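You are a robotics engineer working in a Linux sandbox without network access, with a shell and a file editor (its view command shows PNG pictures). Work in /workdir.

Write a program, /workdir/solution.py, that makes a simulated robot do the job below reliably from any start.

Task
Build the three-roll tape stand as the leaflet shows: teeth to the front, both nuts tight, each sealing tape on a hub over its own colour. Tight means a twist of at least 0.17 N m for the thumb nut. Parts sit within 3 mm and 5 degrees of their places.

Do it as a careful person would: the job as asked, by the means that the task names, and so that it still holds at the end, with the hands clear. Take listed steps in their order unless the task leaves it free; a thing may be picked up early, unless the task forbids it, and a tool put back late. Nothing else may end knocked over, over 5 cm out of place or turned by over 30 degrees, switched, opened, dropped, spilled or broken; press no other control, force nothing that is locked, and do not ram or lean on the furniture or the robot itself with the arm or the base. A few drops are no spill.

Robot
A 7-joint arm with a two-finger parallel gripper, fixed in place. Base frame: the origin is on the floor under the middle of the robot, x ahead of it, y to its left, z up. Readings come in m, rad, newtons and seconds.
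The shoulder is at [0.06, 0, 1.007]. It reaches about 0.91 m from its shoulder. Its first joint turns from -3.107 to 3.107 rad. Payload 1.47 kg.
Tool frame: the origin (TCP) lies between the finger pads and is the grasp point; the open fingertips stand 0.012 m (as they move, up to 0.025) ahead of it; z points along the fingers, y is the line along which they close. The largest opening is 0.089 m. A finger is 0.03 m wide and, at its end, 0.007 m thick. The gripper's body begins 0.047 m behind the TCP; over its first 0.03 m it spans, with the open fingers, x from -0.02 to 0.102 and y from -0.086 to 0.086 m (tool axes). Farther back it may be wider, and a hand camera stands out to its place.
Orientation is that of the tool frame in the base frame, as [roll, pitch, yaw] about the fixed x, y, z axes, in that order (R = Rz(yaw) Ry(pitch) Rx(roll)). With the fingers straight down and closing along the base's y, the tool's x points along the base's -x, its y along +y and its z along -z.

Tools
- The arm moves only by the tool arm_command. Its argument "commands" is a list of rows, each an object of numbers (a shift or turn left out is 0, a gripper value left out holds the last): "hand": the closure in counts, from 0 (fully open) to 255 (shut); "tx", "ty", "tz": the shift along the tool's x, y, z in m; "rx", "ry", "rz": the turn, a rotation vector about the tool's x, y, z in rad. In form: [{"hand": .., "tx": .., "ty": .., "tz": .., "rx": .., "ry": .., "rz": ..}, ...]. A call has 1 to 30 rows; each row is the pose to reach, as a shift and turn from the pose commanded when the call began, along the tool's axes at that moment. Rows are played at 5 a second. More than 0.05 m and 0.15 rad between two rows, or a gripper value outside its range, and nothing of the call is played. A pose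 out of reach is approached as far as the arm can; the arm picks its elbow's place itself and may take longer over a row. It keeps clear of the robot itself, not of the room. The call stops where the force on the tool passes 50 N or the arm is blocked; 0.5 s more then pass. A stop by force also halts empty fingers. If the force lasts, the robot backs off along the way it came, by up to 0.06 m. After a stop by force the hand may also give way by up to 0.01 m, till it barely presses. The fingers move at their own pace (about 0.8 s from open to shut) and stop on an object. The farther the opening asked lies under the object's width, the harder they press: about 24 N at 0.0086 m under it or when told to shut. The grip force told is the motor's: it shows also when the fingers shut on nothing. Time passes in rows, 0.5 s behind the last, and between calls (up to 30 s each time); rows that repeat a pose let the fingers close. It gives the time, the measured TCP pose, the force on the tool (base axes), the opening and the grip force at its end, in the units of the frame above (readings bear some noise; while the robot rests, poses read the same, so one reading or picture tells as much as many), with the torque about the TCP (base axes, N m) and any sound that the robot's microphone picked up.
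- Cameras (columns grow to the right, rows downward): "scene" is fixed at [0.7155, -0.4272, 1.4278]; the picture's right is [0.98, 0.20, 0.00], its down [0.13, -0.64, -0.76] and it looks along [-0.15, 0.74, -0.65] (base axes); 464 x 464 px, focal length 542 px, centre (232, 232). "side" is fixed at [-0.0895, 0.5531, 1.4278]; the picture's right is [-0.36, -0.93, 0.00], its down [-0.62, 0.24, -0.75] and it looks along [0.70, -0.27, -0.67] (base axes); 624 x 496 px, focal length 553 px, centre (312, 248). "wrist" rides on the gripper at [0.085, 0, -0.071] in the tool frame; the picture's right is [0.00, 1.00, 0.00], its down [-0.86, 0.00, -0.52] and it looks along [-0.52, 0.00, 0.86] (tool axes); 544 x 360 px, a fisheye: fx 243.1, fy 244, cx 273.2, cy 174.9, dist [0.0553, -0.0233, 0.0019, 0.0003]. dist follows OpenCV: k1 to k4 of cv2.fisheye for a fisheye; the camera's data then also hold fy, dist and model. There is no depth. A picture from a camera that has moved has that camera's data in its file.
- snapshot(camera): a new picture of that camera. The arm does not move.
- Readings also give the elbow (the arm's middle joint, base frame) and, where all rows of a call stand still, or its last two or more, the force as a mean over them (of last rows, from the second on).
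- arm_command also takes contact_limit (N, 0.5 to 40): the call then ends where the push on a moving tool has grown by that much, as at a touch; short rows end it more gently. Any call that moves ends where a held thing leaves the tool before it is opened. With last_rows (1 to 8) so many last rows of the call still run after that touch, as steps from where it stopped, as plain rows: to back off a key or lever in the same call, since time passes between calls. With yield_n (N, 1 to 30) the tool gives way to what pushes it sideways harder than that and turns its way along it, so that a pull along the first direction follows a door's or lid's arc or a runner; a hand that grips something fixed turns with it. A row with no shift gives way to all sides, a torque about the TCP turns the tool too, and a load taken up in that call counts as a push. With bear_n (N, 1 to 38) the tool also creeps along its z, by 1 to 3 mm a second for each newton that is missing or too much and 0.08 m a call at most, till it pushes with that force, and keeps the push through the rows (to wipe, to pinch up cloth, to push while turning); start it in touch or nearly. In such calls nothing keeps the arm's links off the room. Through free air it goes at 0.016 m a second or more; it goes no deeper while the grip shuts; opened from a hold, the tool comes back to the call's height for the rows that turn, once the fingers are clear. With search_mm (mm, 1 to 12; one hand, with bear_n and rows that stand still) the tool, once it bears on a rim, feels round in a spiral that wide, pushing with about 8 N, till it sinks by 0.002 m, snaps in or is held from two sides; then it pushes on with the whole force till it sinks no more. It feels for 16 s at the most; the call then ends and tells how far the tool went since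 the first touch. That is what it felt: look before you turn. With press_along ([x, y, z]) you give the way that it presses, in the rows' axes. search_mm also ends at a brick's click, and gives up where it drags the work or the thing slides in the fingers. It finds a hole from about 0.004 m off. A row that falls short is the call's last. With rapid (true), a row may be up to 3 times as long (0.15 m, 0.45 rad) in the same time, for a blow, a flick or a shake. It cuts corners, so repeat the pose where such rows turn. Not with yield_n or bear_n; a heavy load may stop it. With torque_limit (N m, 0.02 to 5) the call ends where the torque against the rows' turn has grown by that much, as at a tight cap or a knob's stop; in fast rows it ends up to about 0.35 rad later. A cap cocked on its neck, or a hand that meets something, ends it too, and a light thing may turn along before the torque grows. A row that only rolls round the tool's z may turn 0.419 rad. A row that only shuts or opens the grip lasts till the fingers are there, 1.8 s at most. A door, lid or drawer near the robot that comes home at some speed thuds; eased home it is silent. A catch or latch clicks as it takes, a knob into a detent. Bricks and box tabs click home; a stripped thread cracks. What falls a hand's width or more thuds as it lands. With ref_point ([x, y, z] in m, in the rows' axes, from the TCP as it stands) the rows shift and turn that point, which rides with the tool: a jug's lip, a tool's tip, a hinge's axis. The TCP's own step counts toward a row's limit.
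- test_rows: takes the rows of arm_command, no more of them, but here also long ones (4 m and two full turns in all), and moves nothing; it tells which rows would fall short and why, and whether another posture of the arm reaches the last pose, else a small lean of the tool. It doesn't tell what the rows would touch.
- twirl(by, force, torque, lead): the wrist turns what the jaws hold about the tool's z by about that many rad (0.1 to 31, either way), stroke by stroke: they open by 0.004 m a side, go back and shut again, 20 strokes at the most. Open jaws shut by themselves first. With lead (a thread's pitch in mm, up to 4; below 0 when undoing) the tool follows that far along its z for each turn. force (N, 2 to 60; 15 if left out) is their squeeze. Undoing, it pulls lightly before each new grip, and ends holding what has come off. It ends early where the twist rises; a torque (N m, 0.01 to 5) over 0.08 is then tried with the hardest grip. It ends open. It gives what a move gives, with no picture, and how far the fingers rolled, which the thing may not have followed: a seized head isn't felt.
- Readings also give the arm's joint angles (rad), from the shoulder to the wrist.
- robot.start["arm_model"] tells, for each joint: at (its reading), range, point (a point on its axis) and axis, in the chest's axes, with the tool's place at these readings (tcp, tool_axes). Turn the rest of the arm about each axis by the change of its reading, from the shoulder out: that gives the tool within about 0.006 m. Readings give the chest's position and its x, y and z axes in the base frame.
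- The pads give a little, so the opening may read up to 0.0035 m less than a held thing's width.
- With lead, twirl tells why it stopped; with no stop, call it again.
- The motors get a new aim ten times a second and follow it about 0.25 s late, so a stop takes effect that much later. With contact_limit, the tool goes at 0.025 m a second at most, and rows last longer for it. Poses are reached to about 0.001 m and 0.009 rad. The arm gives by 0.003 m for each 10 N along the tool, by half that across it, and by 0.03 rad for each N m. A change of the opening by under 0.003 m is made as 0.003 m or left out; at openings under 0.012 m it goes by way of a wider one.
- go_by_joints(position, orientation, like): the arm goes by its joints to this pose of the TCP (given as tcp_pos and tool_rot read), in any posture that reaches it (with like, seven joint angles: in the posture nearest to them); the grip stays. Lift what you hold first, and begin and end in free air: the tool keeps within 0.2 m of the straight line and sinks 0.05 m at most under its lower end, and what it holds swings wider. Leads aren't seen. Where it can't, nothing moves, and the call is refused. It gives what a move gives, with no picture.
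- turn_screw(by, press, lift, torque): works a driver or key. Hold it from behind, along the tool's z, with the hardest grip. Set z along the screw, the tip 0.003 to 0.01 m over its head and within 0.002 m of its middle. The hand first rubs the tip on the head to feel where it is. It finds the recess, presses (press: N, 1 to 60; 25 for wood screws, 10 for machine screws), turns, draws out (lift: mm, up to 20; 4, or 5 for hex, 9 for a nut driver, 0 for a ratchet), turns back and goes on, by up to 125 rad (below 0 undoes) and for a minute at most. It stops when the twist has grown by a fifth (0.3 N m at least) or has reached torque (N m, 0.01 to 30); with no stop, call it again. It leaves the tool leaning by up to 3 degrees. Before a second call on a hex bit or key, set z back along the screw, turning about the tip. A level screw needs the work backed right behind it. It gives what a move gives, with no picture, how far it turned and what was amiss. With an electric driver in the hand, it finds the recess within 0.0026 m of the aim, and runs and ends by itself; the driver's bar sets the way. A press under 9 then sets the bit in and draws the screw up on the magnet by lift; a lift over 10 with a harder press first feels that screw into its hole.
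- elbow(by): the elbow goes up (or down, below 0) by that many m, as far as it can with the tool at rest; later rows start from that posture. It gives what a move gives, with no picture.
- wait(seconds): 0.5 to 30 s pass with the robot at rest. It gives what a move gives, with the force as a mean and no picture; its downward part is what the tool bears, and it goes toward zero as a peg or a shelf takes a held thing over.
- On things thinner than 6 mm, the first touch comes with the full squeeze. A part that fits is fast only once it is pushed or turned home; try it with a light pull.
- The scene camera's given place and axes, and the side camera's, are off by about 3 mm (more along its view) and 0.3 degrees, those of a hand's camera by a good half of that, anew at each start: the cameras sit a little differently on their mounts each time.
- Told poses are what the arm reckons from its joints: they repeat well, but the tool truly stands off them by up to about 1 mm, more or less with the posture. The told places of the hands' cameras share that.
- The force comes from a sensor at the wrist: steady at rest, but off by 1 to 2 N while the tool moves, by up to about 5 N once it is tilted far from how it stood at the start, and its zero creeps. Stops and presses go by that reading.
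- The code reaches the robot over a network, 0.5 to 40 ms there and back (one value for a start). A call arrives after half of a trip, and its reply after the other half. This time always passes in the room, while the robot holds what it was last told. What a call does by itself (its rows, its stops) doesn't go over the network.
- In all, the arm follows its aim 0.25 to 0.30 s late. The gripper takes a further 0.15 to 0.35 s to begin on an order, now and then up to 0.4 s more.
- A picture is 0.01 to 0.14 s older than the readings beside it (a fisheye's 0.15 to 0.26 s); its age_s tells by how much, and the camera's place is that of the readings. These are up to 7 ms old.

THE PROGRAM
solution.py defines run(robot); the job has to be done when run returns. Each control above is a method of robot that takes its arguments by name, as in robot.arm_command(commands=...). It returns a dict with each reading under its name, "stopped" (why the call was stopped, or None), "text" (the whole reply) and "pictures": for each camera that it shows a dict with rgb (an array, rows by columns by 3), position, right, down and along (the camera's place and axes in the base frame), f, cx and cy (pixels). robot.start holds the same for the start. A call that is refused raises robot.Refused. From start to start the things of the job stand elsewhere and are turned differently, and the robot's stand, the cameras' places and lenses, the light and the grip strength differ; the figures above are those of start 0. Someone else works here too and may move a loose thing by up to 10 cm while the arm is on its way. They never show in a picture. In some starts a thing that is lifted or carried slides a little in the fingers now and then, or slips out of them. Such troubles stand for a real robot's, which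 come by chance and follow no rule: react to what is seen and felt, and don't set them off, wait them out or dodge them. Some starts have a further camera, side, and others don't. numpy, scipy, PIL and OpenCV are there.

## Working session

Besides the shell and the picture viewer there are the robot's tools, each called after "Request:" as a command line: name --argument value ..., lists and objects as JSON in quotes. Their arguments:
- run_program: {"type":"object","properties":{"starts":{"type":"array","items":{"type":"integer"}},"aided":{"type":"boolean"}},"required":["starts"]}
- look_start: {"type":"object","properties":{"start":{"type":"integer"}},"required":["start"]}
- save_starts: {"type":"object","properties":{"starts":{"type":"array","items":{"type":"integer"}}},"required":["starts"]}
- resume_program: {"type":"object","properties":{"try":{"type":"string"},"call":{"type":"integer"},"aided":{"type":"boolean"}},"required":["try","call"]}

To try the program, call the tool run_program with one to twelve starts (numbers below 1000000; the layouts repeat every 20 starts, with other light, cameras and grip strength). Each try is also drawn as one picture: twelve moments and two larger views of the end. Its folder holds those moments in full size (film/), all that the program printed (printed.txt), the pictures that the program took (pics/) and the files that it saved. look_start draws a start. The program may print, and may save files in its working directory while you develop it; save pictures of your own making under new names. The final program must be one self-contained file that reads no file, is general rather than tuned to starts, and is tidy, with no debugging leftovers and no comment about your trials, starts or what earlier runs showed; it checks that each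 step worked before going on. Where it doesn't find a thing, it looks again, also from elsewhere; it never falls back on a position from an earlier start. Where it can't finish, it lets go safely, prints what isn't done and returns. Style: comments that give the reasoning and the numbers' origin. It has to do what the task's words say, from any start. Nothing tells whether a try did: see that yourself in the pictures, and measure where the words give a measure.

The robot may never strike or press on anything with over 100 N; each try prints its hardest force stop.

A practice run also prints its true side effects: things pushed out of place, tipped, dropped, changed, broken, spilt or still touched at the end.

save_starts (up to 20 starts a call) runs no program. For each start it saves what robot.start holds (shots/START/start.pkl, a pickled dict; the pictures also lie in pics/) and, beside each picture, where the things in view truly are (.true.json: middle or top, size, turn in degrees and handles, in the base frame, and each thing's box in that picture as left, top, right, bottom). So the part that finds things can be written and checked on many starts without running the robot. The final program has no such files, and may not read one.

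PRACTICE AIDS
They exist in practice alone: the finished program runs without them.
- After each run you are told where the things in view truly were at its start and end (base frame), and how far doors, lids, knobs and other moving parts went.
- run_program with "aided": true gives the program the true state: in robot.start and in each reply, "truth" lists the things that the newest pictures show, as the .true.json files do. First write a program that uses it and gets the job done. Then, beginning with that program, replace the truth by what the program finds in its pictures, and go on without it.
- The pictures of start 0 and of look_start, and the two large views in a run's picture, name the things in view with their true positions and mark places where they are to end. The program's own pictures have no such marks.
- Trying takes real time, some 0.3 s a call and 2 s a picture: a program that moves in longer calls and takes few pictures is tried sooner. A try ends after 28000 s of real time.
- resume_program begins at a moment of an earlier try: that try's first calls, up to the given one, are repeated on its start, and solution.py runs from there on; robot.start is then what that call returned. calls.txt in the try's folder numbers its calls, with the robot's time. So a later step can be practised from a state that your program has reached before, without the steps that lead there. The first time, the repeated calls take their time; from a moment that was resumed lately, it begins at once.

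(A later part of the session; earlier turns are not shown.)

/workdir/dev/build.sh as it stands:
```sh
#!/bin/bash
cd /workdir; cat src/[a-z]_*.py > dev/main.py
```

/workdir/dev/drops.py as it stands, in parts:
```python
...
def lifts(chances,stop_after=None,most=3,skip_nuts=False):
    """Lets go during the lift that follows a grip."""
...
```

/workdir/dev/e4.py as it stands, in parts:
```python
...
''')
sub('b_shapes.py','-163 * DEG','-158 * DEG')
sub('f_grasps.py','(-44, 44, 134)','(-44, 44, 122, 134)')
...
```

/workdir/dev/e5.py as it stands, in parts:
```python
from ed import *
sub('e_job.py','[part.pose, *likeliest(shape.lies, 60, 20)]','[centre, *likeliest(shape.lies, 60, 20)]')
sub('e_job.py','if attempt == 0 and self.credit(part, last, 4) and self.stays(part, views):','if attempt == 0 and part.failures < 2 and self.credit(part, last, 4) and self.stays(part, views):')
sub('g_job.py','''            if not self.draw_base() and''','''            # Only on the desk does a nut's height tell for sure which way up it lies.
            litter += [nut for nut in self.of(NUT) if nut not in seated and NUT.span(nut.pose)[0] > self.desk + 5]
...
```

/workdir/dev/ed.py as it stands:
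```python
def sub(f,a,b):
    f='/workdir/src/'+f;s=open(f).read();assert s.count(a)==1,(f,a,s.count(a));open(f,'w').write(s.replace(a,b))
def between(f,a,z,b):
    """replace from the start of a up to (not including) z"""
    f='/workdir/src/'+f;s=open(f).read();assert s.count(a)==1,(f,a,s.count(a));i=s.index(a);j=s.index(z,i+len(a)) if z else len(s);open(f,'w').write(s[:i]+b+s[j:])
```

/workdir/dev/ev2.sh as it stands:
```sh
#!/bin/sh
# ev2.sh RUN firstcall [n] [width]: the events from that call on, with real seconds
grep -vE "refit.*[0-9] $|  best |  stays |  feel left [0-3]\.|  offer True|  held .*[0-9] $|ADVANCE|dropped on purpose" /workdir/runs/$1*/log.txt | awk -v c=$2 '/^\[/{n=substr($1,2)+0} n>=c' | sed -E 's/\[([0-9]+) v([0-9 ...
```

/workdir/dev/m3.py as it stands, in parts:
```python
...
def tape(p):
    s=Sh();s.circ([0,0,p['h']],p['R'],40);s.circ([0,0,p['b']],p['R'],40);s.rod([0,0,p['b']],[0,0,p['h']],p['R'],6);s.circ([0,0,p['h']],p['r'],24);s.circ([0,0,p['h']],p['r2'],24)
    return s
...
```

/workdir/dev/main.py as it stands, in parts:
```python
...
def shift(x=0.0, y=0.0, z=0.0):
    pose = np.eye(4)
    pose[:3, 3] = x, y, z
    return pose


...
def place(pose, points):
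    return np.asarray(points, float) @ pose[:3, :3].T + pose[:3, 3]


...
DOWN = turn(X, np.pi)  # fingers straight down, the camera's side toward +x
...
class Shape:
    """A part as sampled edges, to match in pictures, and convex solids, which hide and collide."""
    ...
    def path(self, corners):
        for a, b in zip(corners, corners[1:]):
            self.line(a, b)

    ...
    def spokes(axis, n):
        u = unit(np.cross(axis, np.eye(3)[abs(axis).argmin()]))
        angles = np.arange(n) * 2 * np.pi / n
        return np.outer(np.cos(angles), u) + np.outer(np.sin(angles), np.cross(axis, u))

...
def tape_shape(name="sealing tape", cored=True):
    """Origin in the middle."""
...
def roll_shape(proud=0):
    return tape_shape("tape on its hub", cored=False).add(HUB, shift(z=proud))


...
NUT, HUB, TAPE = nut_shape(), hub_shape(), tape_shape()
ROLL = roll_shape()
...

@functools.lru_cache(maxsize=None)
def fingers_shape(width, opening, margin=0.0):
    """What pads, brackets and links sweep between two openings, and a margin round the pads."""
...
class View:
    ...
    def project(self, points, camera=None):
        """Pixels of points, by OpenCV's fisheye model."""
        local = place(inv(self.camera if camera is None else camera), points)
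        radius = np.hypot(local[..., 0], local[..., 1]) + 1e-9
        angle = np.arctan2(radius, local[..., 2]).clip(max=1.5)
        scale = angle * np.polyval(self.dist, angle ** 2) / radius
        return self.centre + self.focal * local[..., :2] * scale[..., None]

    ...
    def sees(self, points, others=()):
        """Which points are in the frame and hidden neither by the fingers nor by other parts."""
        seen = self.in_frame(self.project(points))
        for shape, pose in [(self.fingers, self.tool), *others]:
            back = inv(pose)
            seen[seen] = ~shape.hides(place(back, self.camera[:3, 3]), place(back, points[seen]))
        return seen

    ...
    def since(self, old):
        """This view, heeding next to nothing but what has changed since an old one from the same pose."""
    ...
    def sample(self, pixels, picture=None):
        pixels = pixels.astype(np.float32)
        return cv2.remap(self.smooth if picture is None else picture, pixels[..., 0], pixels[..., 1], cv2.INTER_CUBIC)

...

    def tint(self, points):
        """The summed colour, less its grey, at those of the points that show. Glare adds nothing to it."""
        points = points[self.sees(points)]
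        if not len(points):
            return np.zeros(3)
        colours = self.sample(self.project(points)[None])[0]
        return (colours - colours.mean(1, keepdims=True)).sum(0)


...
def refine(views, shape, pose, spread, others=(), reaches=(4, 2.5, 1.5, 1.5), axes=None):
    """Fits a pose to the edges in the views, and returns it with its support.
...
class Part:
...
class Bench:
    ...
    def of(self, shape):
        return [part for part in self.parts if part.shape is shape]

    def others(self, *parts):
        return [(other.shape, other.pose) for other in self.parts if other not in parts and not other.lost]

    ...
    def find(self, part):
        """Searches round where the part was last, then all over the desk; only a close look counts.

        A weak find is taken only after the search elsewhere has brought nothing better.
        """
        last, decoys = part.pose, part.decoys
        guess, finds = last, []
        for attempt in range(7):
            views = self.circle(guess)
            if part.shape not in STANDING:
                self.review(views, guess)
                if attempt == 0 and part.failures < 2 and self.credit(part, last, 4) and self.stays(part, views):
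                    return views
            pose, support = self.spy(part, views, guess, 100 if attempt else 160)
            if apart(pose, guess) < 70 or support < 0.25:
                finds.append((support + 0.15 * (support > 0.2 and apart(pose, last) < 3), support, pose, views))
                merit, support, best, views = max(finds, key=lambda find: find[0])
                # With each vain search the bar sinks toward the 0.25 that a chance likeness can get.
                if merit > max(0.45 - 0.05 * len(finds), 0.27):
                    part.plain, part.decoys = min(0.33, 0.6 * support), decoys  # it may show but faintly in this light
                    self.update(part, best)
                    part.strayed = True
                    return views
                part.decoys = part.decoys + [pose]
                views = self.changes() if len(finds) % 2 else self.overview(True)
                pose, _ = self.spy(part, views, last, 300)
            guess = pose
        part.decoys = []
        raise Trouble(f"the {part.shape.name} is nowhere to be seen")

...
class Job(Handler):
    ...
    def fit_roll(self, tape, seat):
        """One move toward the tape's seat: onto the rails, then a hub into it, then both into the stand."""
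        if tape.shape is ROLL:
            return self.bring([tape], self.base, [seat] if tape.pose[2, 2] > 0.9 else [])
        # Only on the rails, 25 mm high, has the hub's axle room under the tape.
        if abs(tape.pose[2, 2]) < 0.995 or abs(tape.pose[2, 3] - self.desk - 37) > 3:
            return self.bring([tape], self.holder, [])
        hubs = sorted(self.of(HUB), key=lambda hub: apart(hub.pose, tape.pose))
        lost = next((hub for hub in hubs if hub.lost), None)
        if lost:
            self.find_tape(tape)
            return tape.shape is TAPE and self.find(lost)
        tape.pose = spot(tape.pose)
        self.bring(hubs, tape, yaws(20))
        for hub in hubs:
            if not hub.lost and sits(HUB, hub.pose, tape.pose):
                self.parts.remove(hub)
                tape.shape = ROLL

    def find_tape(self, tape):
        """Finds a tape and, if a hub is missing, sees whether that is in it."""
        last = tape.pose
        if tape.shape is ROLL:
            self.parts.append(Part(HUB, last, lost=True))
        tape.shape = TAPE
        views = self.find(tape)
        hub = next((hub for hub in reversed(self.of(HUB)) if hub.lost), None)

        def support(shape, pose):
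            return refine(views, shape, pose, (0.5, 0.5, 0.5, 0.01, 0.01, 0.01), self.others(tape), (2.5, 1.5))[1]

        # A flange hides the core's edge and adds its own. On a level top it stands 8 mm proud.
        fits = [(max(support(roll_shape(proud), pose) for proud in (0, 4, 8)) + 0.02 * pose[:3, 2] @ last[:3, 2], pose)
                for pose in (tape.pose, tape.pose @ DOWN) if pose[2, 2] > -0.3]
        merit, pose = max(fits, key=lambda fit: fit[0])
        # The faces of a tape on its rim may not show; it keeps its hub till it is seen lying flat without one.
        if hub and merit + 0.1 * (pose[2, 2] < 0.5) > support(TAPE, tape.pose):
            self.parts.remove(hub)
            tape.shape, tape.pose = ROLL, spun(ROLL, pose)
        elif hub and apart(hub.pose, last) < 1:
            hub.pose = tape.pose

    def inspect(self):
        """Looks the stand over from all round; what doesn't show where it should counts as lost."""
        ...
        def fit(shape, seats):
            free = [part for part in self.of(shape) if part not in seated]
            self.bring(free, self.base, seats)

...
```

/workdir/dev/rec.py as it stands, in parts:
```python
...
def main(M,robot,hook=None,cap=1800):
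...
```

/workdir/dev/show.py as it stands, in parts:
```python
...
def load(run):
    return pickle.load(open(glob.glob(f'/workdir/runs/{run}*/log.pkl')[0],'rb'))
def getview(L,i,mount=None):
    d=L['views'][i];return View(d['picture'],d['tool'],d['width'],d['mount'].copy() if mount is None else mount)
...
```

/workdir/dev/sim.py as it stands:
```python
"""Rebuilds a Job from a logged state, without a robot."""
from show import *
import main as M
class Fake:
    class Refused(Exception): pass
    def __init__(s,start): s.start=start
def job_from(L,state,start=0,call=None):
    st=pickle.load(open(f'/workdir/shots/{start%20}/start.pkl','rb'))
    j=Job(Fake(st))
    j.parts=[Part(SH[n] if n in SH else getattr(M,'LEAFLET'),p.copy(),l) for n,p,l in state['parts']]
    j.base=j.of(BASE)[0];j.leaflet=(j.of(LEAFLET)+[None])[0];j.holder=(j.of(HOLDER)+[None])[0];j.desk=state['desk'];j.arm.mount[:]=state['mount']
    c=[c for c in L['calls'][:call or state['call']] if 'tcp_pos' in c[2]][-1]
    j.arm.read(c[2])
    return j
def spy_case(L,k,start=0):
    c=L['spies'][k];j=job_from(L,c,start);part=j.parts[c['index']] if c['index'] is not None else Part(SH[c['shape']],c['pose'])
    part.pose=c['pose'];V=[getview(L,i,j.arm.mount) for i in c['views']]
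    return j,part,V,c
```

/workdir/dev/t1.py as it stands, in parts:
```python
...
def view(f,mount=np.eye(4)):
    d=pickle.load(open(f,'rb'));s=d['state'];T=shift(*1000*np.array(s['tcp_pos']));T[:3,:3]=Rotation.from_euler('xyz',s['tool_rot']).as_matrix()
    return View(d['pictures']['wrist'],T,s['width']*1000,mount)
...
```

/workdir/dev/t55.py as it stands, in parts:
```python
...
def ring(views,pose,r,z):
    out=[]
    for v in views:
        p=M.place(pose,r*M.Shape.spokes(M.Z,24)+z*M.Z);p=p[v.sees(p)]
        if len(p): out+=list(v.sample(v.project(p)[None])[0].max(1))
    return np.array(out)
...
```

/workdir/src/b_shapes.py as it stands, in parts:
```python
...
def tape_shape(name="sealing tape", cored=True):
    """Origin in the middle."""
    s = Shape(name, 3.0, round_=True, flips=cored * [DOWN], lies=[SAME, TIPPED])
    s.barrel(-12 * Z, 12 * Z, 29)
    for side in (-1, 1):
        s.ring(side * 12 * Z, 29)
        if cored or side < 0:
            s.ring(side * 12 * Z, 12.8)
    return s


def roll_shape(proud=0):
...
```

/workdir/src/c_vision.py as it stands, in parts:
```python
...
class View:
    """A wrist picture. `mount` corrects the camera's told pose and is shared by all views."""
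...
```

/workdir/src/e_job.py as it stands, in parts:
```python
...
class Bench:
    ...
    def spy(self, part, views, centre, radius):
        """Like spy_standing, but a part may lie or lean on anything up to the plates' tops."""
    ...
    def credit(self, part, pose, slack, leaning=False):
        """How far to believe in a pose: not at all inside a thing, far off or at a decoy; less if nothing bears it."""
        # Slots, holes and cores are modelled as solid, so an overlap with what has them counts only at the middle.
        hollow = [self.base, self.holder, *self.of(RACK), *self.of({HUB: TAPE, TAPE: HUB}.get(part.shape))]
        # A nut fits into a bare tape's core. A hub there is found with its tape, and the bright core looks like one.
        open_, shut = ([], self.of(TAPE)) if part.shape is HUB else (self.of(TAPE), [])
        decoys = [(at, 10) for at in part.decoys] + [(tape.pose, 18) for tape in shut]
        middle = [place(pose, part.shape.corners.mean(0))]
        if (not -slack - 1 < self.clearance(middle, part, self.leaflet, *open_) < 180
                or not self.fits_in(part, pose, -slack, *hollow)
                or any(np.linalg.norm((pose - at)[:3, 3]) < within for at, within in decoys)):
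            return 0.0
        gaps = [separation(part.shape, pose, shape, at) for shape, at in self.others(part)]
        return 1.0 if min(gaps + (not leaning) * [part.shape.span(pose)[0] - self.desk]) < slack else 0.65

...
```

```bash
cd /workdir/dev && export OMP_NUM_THREADS=1 && python - <<'E'
from ed import *
between('c_vision.py','''    def tint(self, points):''','''@functools.lru_cache(maxsize=None)
def leans''','''    def colours(self, points):
        """The colours at those of the points that show."""
        points = points[self.sees(points)]
        return self.sample(self.project(points)[None])[0] if len(points) else np.zeros((0, 3))

    def tint(self, points):
        """The summed colour at the points, less its grey. Glare adds nothing to it."""
        colours = self.colours(points)
        return (colours - colours.mean(1, keepdims=True)).sum(0)


''')
between('g_job.py','''    def find_tape(self, tape):''','''            self.parts.remove(hub)
            tape.shape, tape.pose = ROLL''','''    def find_tape(self, tape):
        """Finds a tape and, if a hub is missing, sees whether that is in it."""
        last, hubbed = tape.pose, tape.shape is ROLL
        if hubbed:
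            self.parts.append(Part(HUB, last, lost=True))
        tape.shape = TAPE
        views = self.find(tape)
        hub = next((hub for hub in reversed(self.of(HUB)) if hub.lost), None)

        def flanged(pose):
            """How likely this is the flange's side. It may stand 8 mm proud; in doubt it has stayed where it was."""
            fits = (refine(views, roll_shape(proud), pose, (0.5, 0.5, 0.5, 0.01, 0.01, 0.01), self.others(tape),
                           (2.5, 1.5)) for proud in (0, 4, 8))
            return max(fit[1] for fit in fits) + 0.02 * pose[:3, 2] @ last[:3, 2]

        pose = max((pose for pose in (tape.pose, tape.pose @ DOWN) if pose[2, 2] > -0.3), key=flanged)
        rings = (place(pose, radius * Shape.spokes(Z, 24) + 12 * Z) for radius in (13.5, 9))
        core, hole = (np.vstack([view.colours(ring) for view in views]).max(1) for ring in rings)
        # A flange is evenly dark, while a bare card core is twice as bright as its hole, or more.
        # The faces of a tape on its rim may not show, so it keeps what it had till it is seen lying flat.
        if pose[2, 2] > 0.5 and len(core) and len(hole):
            hubbed = np.percentile(core, 25) < 1.4 * np.median(hole)
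        if hub and hubbed:
''')
E
cd .. && sh dev/build.sh && awk 'length>120' dev/main.py; sh dev/ev2.sh 045_start223 331 200 128 | grep -vE "roll holder|None|base \[" | head -44
```

```text
331 v57 498s DROP roll hub h 84
350 v60 518s tape is sealing tape [ 521 -423 766] [0 0 1]
365 v63 538s GONE roll hub 3 0.07/0.12 [ 0 -2 7 18 4 0] err [-25 -4 108] tilt 81
365 v63 557s spy 10 r 160 roll hub [ 539 -346 757] up [-0.99, 0, 0.14] 0.58 err [ 1 0 -0] tilt 81
366 v63 564s choose roll hub ('cost 1.0 w31 lean -22/60 room 7.1', [521, -423, 765], [0, 0, 1])
 STOP 377 arm_command stopped in row 5: the held thing left the tool; the commanded pose is now the measured one
Trying again: the arm was stopped: stopped in row 5: the held thing left the tool; the commanded pose is now the measured one
393 v68 589s tape is sealing tape [ 521 -423 766] [0 0 1]
408 v71 610s GONE roll hub 3 0.10/0.16 [ -1 2 0 37 -10 0] err [ -0 16 102] tilt 82
408 v71 626s spy 13 r 160 roll hub [ 542 -362 756] up [-0.99, 0, 0.14] 0.63 err [ 1 -0 -2] tilt 82
409 v71 641s choose roll hub ('cost 0.3 w31 lean -7/-7 room 5.8', [512, -19, 743], [-1, 0, 0.1])
453 v78 681s tape is tape on its hub [ 521 -423 766] [0 0 1]
454 v78 683s choose tape on its hub ('cost 0.6 w58 lean 60/-30 room 3.1', [511, -135, 789], [-1, 0, 0])
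469 v80 694s DROP tape on its hub h 36
488 v83 711s GONE sealing tape 3 0.05/0.09 [ 2 -1 0 0 -1 0] err [ 1 -1 97] tilt 0
488 v83 718s spy 16 r 160 sealing tape [ 519 -420 766] up [0, 0, 1] 0.79 err [ 1 -0 -1] tilt 0
488 v83 718s tape is sealing tape [ 519 -420 766] [-0 0 1]
504 v86 738s tape is sealing tape [ 519 -420 766] [-0 0 1]
519 v89 768s spy 19 r 160 roll hub [ 519 -420 792] up [0, 0, -1] 0.43 err [184 -59 36] tilt 0
520 v89 792s choose roll hub ('cost 0.6 w24 lean -60/38 room 0.9', [572, -19, 743], [-1, 0, 0.1])
Trying again: the fingers missed the roll hub
548 v94 821s tape is sealing tape [ 519 -420 766] [0 0 1]
563 v97 837s GONE roll hub 3 0.28/0.44 [ -2 1 -2 20 -18 0] err [185 -57 36] tilt 0
563 v97 842s spy 22 r 160 roll hub [ 519 -420 792] up [0, 0, -1] 0.43 err [184 -59 36] tilt 0
564 v97 861s choose roll hub ('cost 0.6 w24 lean -60/38 room 0.6', [572, -19, 743], [-1, 0, 0.1])
572 v99 871s refit roll hub [ 0 0 0 0 0 -0] 0.21 WEAK err [184 -56 37] tilt 0
Trying again: the roll hub is not where it was
589 v102 885s tape is sealing tape [ 519 -420 766] [0 0 1]
604 v105 905s spy 25 r 160 roll hub [ 519 -420 793] up [0, 0, -1] 0.46 err [184 -59 37] tilt 0
605 v105 922s choose roll hub ('cost 0.6 w24 lean -60/38 room 1.1', [572, -19, 743], [-1, 0, 0.1])
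610 v106 928s refit roll hub [-0 0 0 0 0 0] 0.19 WEAK err [184 -59 37] tilt 0
Trying again: the roll hub is not where it was
627 v109 941s tape is sealing tape [ 519 -420 766] [0 0 1]
642 v112 961s spy 28 r 160 roll hub [ 519 -420 792] up [0, 0, -1] 0.43 err [184 -59 36] tilt 0
643 v112 978s choose roll hub ('cost 0.6 w24 lean -60/38 room 1.1', [572, -19, 743], [-1, 0, 0.1])
Trying again: the fingers missed the roll hub
671 v117 1000s tape is sealing tape [ 519 -420 766] [0 0 1]
686 v120 1019s spy 31 r 160 roll hub [ 466 -424 748] up [-0.98, 0, 0.18] 0.23 err [131 -63 -8] tilt 0
701 v123 1036s spy 32 r 300 roll hub [ 459 -423 764] up [-0.45, 0, -0.89] 0.29 err [124 -62 8] tilt 0
718 v126 1057s spy 34 r 100 roll hub [ 430 -433 742] up [-0.92, 0, 0.39] 0.24 err [ 95 -72 -14] tilt 0
REFUSED go_by_joints it found no way there; nothing moved {'position': [0.39918881517941507, -0.1234910295447539, 1.048197664301
733 v129 1072s spy 35 r 300 roll hub [ 700 -233 778] up [-0.84, 0, -0.55] 0.27 err [ 230 -109 -12] tilt 90
752 v132 1089s spy 36 r 100 roll hub [ 727 -185 811] up [-0.98, 0, 0.2] 0.25 err [257 -61 21] tilt 90
769 v135 1106s spy 37 r 300 roll hub [ 435 -421 770] up [-0.93, 0, 0.37] 0.36 err [100 -60 14] tilt 0
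```

```bash
cd /workdir/dev && export OMP_NUM_THREADS=1 && sed -n 55,66p ../src/c_vision.py | cut -c1-125; cat > t56.py <<'E'
import pickle,sys,numpy as np,cv2,main as M
O=[o for o in pickle.load(open('hubs.pkl','rb')) if o['hd']>30 and abs(o['tilt']-90)>80][::2]
rs=np.arange(10,18.1,.5);P=[];S=[]
for o in O:
    p=o['parts'][o['k']][1];p=p if p[2,2]>0 else p@M.DOWN
    V=[M.View(d['picture'],d['tool'],d['width'],o['mount']) for d in o['views']]
    c=np.array([np.median(np.vstack([v.colours(M.place(p,r*M.Shape.spokes(M.Z,48)+12*M.Z)) for v in V]),0) for r in rs])
    P.append(np.linalg.norm(np.gradient(c,axis=0),axis=1))
print(dict(zip(rs.tolist(),np.mean(P,0).round().tolist())))
def shape(r):
    s=M.tape_shape()
    if r:
        for side in(-1,1): s.ring(side*12*M.Z,r)
    return s
A,B=shape(0),shape(15);D=[];Q=[]
rng=np.random.default_rng(0)
for o in O:
    p=o['parts'][o['k']][1];V=[M.View(d['picture'],d['tool'],d['width'],o['mount']) for d in o['views']]
    p0=M.shift(*rng.normal(0,1,3))@p
    (a,qa),(b,qb)=[M.refine(V,s,p0,(2,2,1,0,0,.02),(),(3,2,1.5)) for s in(A,B)];D.append((b-a)[:3,3]);Q.append((qa,qb))
print('shift',np.mean(D,0).round(2),abs(np.array(D)).max(0).round(2),'support',np.mean(Q,0).round(2),np.min(Q,0).round(2))
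E
python t56.py
```

```text
    def heeding(self, weights):
        return View(self.picture, self.tool, self.width, self.mount, weights)

    def without(self, others):
        """This view, but heedless of the edges that the other things account for."""
        view = self.heeding(self.heeded.copy())
        for shape, pose in others:
            points, tangents = self.outline(shape, pose, [other for other in others if other[1] is not pose])
            ends = self.project(place(pose, np.stack([points - 2.5 * tangents, points + 2.5 * tangents], 1)))
            cv2.polylines(view.heeded, list(ends.round().astype(np.int32)), False, 0, 2)
        return view

{10.0: 6.0, 10.5: 7.0, 11.0: 12.0, 11.5: 19.0, 12.0: 27.0, 12.5: 33.0, 13.0: 30.0, 13.5: 19.0, 14.0: 11.0, 14.5: 13.0, 15.0: 17.0, 15.5: 16.0, 16.0: 12.0, 16.5: 8.0, 17.0: 5.0, 17.5: 3.0, 18.0: 2.0}
shift [-0.    0.01  0.04] [0.06 0.06 0.21] support [0.73 0.73] [0.61 0.6 ]
```

```bash
cd /workdir/dev && export OMP_NUM_THREADS=1 && python - <<'E'
from ed import *
sub('b_shapes.py','''            s.ring(side * 12 * Z, 12.8)
''','''            s.ring(side * 12 * Z, 12.8)
        if cored:
            s.ring(side * 12 * Z, 15.2)  # where the card core ends
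''')
sub('e_job.py','(tape.pose, 18)','(tape.pose, 15)')
E
cd .. && sh dev/build.sh && cd dev && cat > t57.py <<'E'
"""t57.py RUN:k ...: repeats logged searches"""
from sim import *
import sys
for a in sys.argv[1:]:
    run,k=a.split(':');L=load(run);j,part,V,c=spy_case(L,int(k),int(run.split('start')[1]))
    p,q=j.spy(part,V,c['centre'],c['radius']);o,s=c['found']
    print(a,part.shape.name,'was',o[:3,3].round(),'%.2f'%s,'now',p[:3,3].round(),'%.2f'%q,'up %.2f'%p[2,2],flush=True)
E
(python t57.py 045_start223:19 045_start223:25 045_start223:10 045_start223:13 045_start223:16 044_start204:19 044_start204:33 > o1.txt &  python t57.py 044_start208:32 044_start208:34 044_start208:37 044_start208:27 044_start208:29 044_start204:29 044_start204:27; wait; cat o1.txt)
```

```text
044_start208:32 roll hub was [768. -29. 760.] 0.43 now [791. -57. 779.] 0.26 up 0.55
044_start208:34 roll hub was [769. -26. 761.] 0.53 now [708. -18. 742.] 0.21 up 0.19
044_start208:37 roll hub was [695.  19. 758.] 0.53 now [695.  19. 758.] 0.53 up 0.14
044_start208:27 sealing tape was [900.  82. 767.] 0.54 now [900.  82. 768.] 0.59 up 1.00
044_start208:29 sealing tape was [889.  81. 767.] 0.74 now [889.  81. 767.] 0.69 up 1.00
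044_start204:29 sealing tape was [555. 430. 788.] 0.53 now [555. 430. 788.] 0.51 up -0.08
044_start204:27 sealing tape was [721. 180. 766.] 0.57 now [721. 180. 766.] 0.61 up 1.00
045_start223:19 roll hub was [ 519. -420.  792.] 0.43 now [ 467. -425.  748.] 0.25 up 0.14
045_start223:25 roll hub was [ 519. -420.  793.] 0.46 now [ 467. -424.  747.] 0.25 up 0.14
045_start223:10 roll hub was [ 539. -346.  757.] 0.58 now [ 539. -346.  757.] 0.58 up 0.14
045_start223:13 roll hub was [ 542. -362.  756.] 0.63 now [ 542. -362.  756.] 0.63 up 0.14
045_start223:16 sealing tape was [ 519. -420.  766.] 0.79 now [ 519. -420.  766.] 0.79 up 1.00
044_start204:19 roll hub was [731. 190. 759.] 0.40 now [682. 208. 756.] 0.55 up 0.14
044_start204:33 sealing tape was [552. 420. 811.] 0.62 now [552. 420. 812.] 0.59 up 0.87
```

```bash
cd /workdir && sh dev/ev2.sh 045_start228 90 200 128 | grep -vE "plate rack|None|base \[" | head -34; grep -E "spy [0-9]+ r 300" runs/04[0-5]*/log.txt | grep -E "err \[ ?-?[0-6]\. +-?[0-6]\. +-?[0-6]\.\]" | sed -E 's/runs\/([^/]*)\/log.txt:.* spy ([0-9]+) .*/\1:\2/' | tr '\n' ' '
```

```text
105 v18 316s choose base ('cost 0.0 w29 lean 0/0 room 17.9', [617, 250, 730], [0, 0, 1])
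133 v22 342s choose cheek plate ('cost 0.0 w12 lean 0/0 room 2.1', [658, 190, 744], [0, 0, 1])
167 v28 372s choose cheek plate ('cost 0.0 w12 lean 0/0 room 2.0', [636, 226, 744], [0, 0, 1])
202 v34 407s choose cheek plate ('cost 0.0 w12 lean 0/0 room 2.0', [614, 262, 744], [0, 0, 1])
 STOP 215 arm_command stopped in row 3: the held thing left the tool; the commanded pose is now the measured one
Trying again: the arm was stopped: stopped in row 3: the held thing left the tool; the commanded pose is now the measured one
231 v39 436s spy 11 r 120 rest of rod and bar [374 334 732] up [0, 0, 1] 0.70 
231 v39 438s GONE cheek plate 3 0.12/0.19 [ 1 -1 4 8 17 5] err [-1 -1 74] tilt 0
231 v39 501s spy 12 r 160 cheek plate [487 449 735] up [0, 0, 1] 0.54 err [-0 -1 -1] tilt 0
232 v39 508s choose cheek plate ('cost 0.0 w12 lean 0/0 room 1.6', [614, 262, 744], [0, 0, 1])
 STOP 243 arm_command stopped in row 4: the held thing left the tool; the commanded pose is now the measured one
Trying again: the arm was stopped: stopped in row 4: the held thing left the tool; the commanded pose is now the measured one
259 v44 540s spy 14 r 120 rest of rod and bar [373 334 731] up [0, 0, 1] 0.69 
259 v44 541s GONE cheek plate 3 0.13/0.18 [ 2 -2 -1 -29 14 51] err [-9 9 2] tilt 36
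259 v44 542s GONE cheek plate 3 0.08/0.13 [ -3 -2 0 -38 43 -19] err [-10 9 104] tilt 36
259 v44 637s spy 15 r 160 cheek plate [509 424 738] up [-0.57, 0, 0.82] 0.53 err [ 0 -1 -1] tilt 36
275 v47 665s spy 17 r 120 rest of rod and bar [374 334 732] up [0, 0, 1] 0.68 
275 v47 666s GONE cheek plate 3 0.13/0.15 [ 0 -1 0 -24 22 70] err [-9 9 2] tilt 36
275 v47 713s spy 18 r 160 cheek plate [368 349 789] up [-0.63, 0.47, -0.62] 0.41 err [-127 -113 10] tilt 36
290 v50 735s spy 19 r 120 rest of rod and bar [373 334 731] up [0, 0, 1] 0.70 
290 v50 771s spy 20 r 100 cheek plate [321 256 770] up [0, 0, -1] 0.00 err [-198 -157 -20] tilt 36
306 v53 893s spy 21 r 300 cheek plate [577 286 764] up [0.94, 01, -0.35] 0.37 err [-45 37 -18] tilt 0
321 v56 946s spy 23 r 100 cheek plate [530 378 776] up [-0.69, 0, -0.73] 0.30 err [ -1 -21 -6] tilt 36
336 v59 972s spy 26 r 120 rest of rod and bar [373 334 732] up [0, 0, 1] 0.67 
336 v59 1000s spy 27 r 100 cheek plate [509 424 727] up [0, 0, 1] 0.17 err [-10 11 -7] tilt 36
REFUSED go_by_joints it found no way there; nothing moved {'position': [0.3993888139794151, -0.1234790295448739, 1.0483549934819
352 v62 1104s spy 28 r 300 cheek plate [412 150 737] up [-1, 0, 0] 0.38 err [-244 -96 -35] tilt 0
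367 v65 1145s spy 29 r 100 cheek plate [358 193 731] up [0, 0, 1] 0.22 err [-161 -220 -3] tilt 36
382 v68 1244s spy 30 r 300 cheek plate [577 289 752] up [1, 01, 09] 0.35 err [-45 38 -23] tilt 0
397 v71 1289s spy 32 r 100 cheek plate [526 376 775] up [-0.68, 03, -0.73] 0.30 err [ -4 -22 -7] tilt 36
412 v74 1314s spy 35 r 120 rest of rod and bar [373 334 731] up [0, 0, 1] 0.65 
412 v74 1338s spy 36 r 100 cheek plate [484 453 739] up [0.6, 0, 0.8] 0.50 err [-1 -0 -1] tilt 36
Trying again: the cheek plate is nowhere to be seen
428 v77 1359s spy 38 r 120 rest of rod and bar [373 334 732] up [0, 0, 1] 0.68 
040_start142:12 040_start155:9 043_start180:12 043_start196:10 044_start204:20 044_start216:17 
```

```bash
cd /workdir/dev && export OMP_NUM_THREADS=1 && cat > t58.py <<'E'
"""t58.py RUN:k ...: repeats logged wide searches with a wider radius"""
from sim import *
import sys,time
for a in sys.argv[1:]:
    run,k=a.split(':');L=load(run);j,part,V,c=spy_case(L,int(k),int(run.split('start')[1]));o,s=c['found']
    old=[getview(L,i,j.arm.mount) for i in range(3)]
    if all(np.linalg.norm((v.tool-w.tool)[:3,3])<8 for v,w in zip(V,old)): V=[v.since(w) for v,w in zip(V,old)]
    out=[]
    for r in (300,450):
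        t=time.time();p,q=j.spy(part,V,c['centre'],r);out.append(f"r{r} {p[:3,3].round()} {q:.2f} {time.time()-t:.0f}s")
    print(a,part.shape.name,'was',o[:3,3].round(),'%.2f'%s,*out,flush=True)
E
grep -E "spy [0-9]+ r 300" ../runs/045_start223/log.txt | cut -c1-120 | head -4
(python t58.py 040_start142:12 040_start155:9 043_start180:12 045_start223:32 > o1.txt &  python t58.py 043_start196:10 044_start204:20 044_start216:17 045_start223:35 045_start223:37; wait; cat o1.txt)
```

```text
[701 v123 1036s] spy 32 r 300 roll hub [ 459. -423.  764.] up [-0.45, 0.0, -0.89] 0.29 err [124. -62.   8.] tilt 0
[733 v129 1072s] spy 35 r 300 roll hub [ 700. -233.  778.] up [-0.84, -0.0, -0.55] 0.27 err [ 230. -109.  -12.] tilt 90
[769 v135 1106s] spy 37 r 300 roll hub [ 435. -421.  770.] up [-0.93, 0.0, 0.37] 0.36 err [100. -60.  14.] tilt 0
[857 v152 1211s] spy 45 r 300 roll hub [ 450. -425.  743.] up [-0.62, -0.0, 0.79] 0.39 err [115. -64. -13.] tilt 0
043_start196:10 cheek plate was [315. 553. 731.] 0.27 r300 [332. 535. 740.] 0.30 80s r450 [332. 535. 740.] 0.30 153s
044_start204:20 roll hub was [681. 208. 756.] 0.53 r300 [681. 208. 756.] 0.53 7s r450 [681. 208. 756.] 0.53 9s
044_start216:17 sealing tape was [429. 387. 783.] 0.48 r300 [429. 386. 783.] 0.44 6s r450 [429. 386. 783.] 0.44 8s
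045_start223:35 roll hub was [ 700. -233.  778.] 0.27 r300 [ 700. -233.  778.] 0.27 6s r450 [512. -18. 744.] 0.57 7s
045_start223:37 roll hub was [ 435. -421.  770.] 0.36 r300 [ 435. -421.  770.] 0.36 6s r450 [512. -18. 744.] 0.60 9s
040_start142:12 guide rod was [329. 363. 749.] 0.43 r300 [330. 362. 752.] 0.48 10s r450 [330. 362. 752.] 0.48 13s
040_start155:9 guide rod was [489. 314. 802.] 0.30 r300 [489. 312. 797.] 0.38 10s r450 [489. 312. 797.] 0.38 13s
043_start180:12 cheek plate was [449. 531. 739.] 0.41 r300 [449. 531. 739.] 0.41 83s r450 [449. 531. 739.] 0.41 153s
045_start223:32 roll hub was [ 459. -423.  764.] 0.29 r300 [ 459. -423.  764.] 0.29 6s r450 [512. -18. 743.] 0.63 8s
```

```bash
cd /workdir/dev && python - <<'E'
from ed import *
sub('e_job.py','''self.spy(part, views, last, 300)
''','''self.spy(part, views, last, 450 if part.shape.round else 300)  # round ones roll away
''')
E
cd .. && sh dev/build.sh && awk 'length>120' dev/main.py; cat > solution.py <<'E'
import sys; sys.path.insert(0,'/workdir/dev')
import rec,main,drops
def run(robot): rec.main(main,robot,drops.lifts({'roll hub':.55,'tape on its hub':.55},stop_after=['plate','rod','tape'],most=4),cap=2400)
E
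```

```text
(no output)
```

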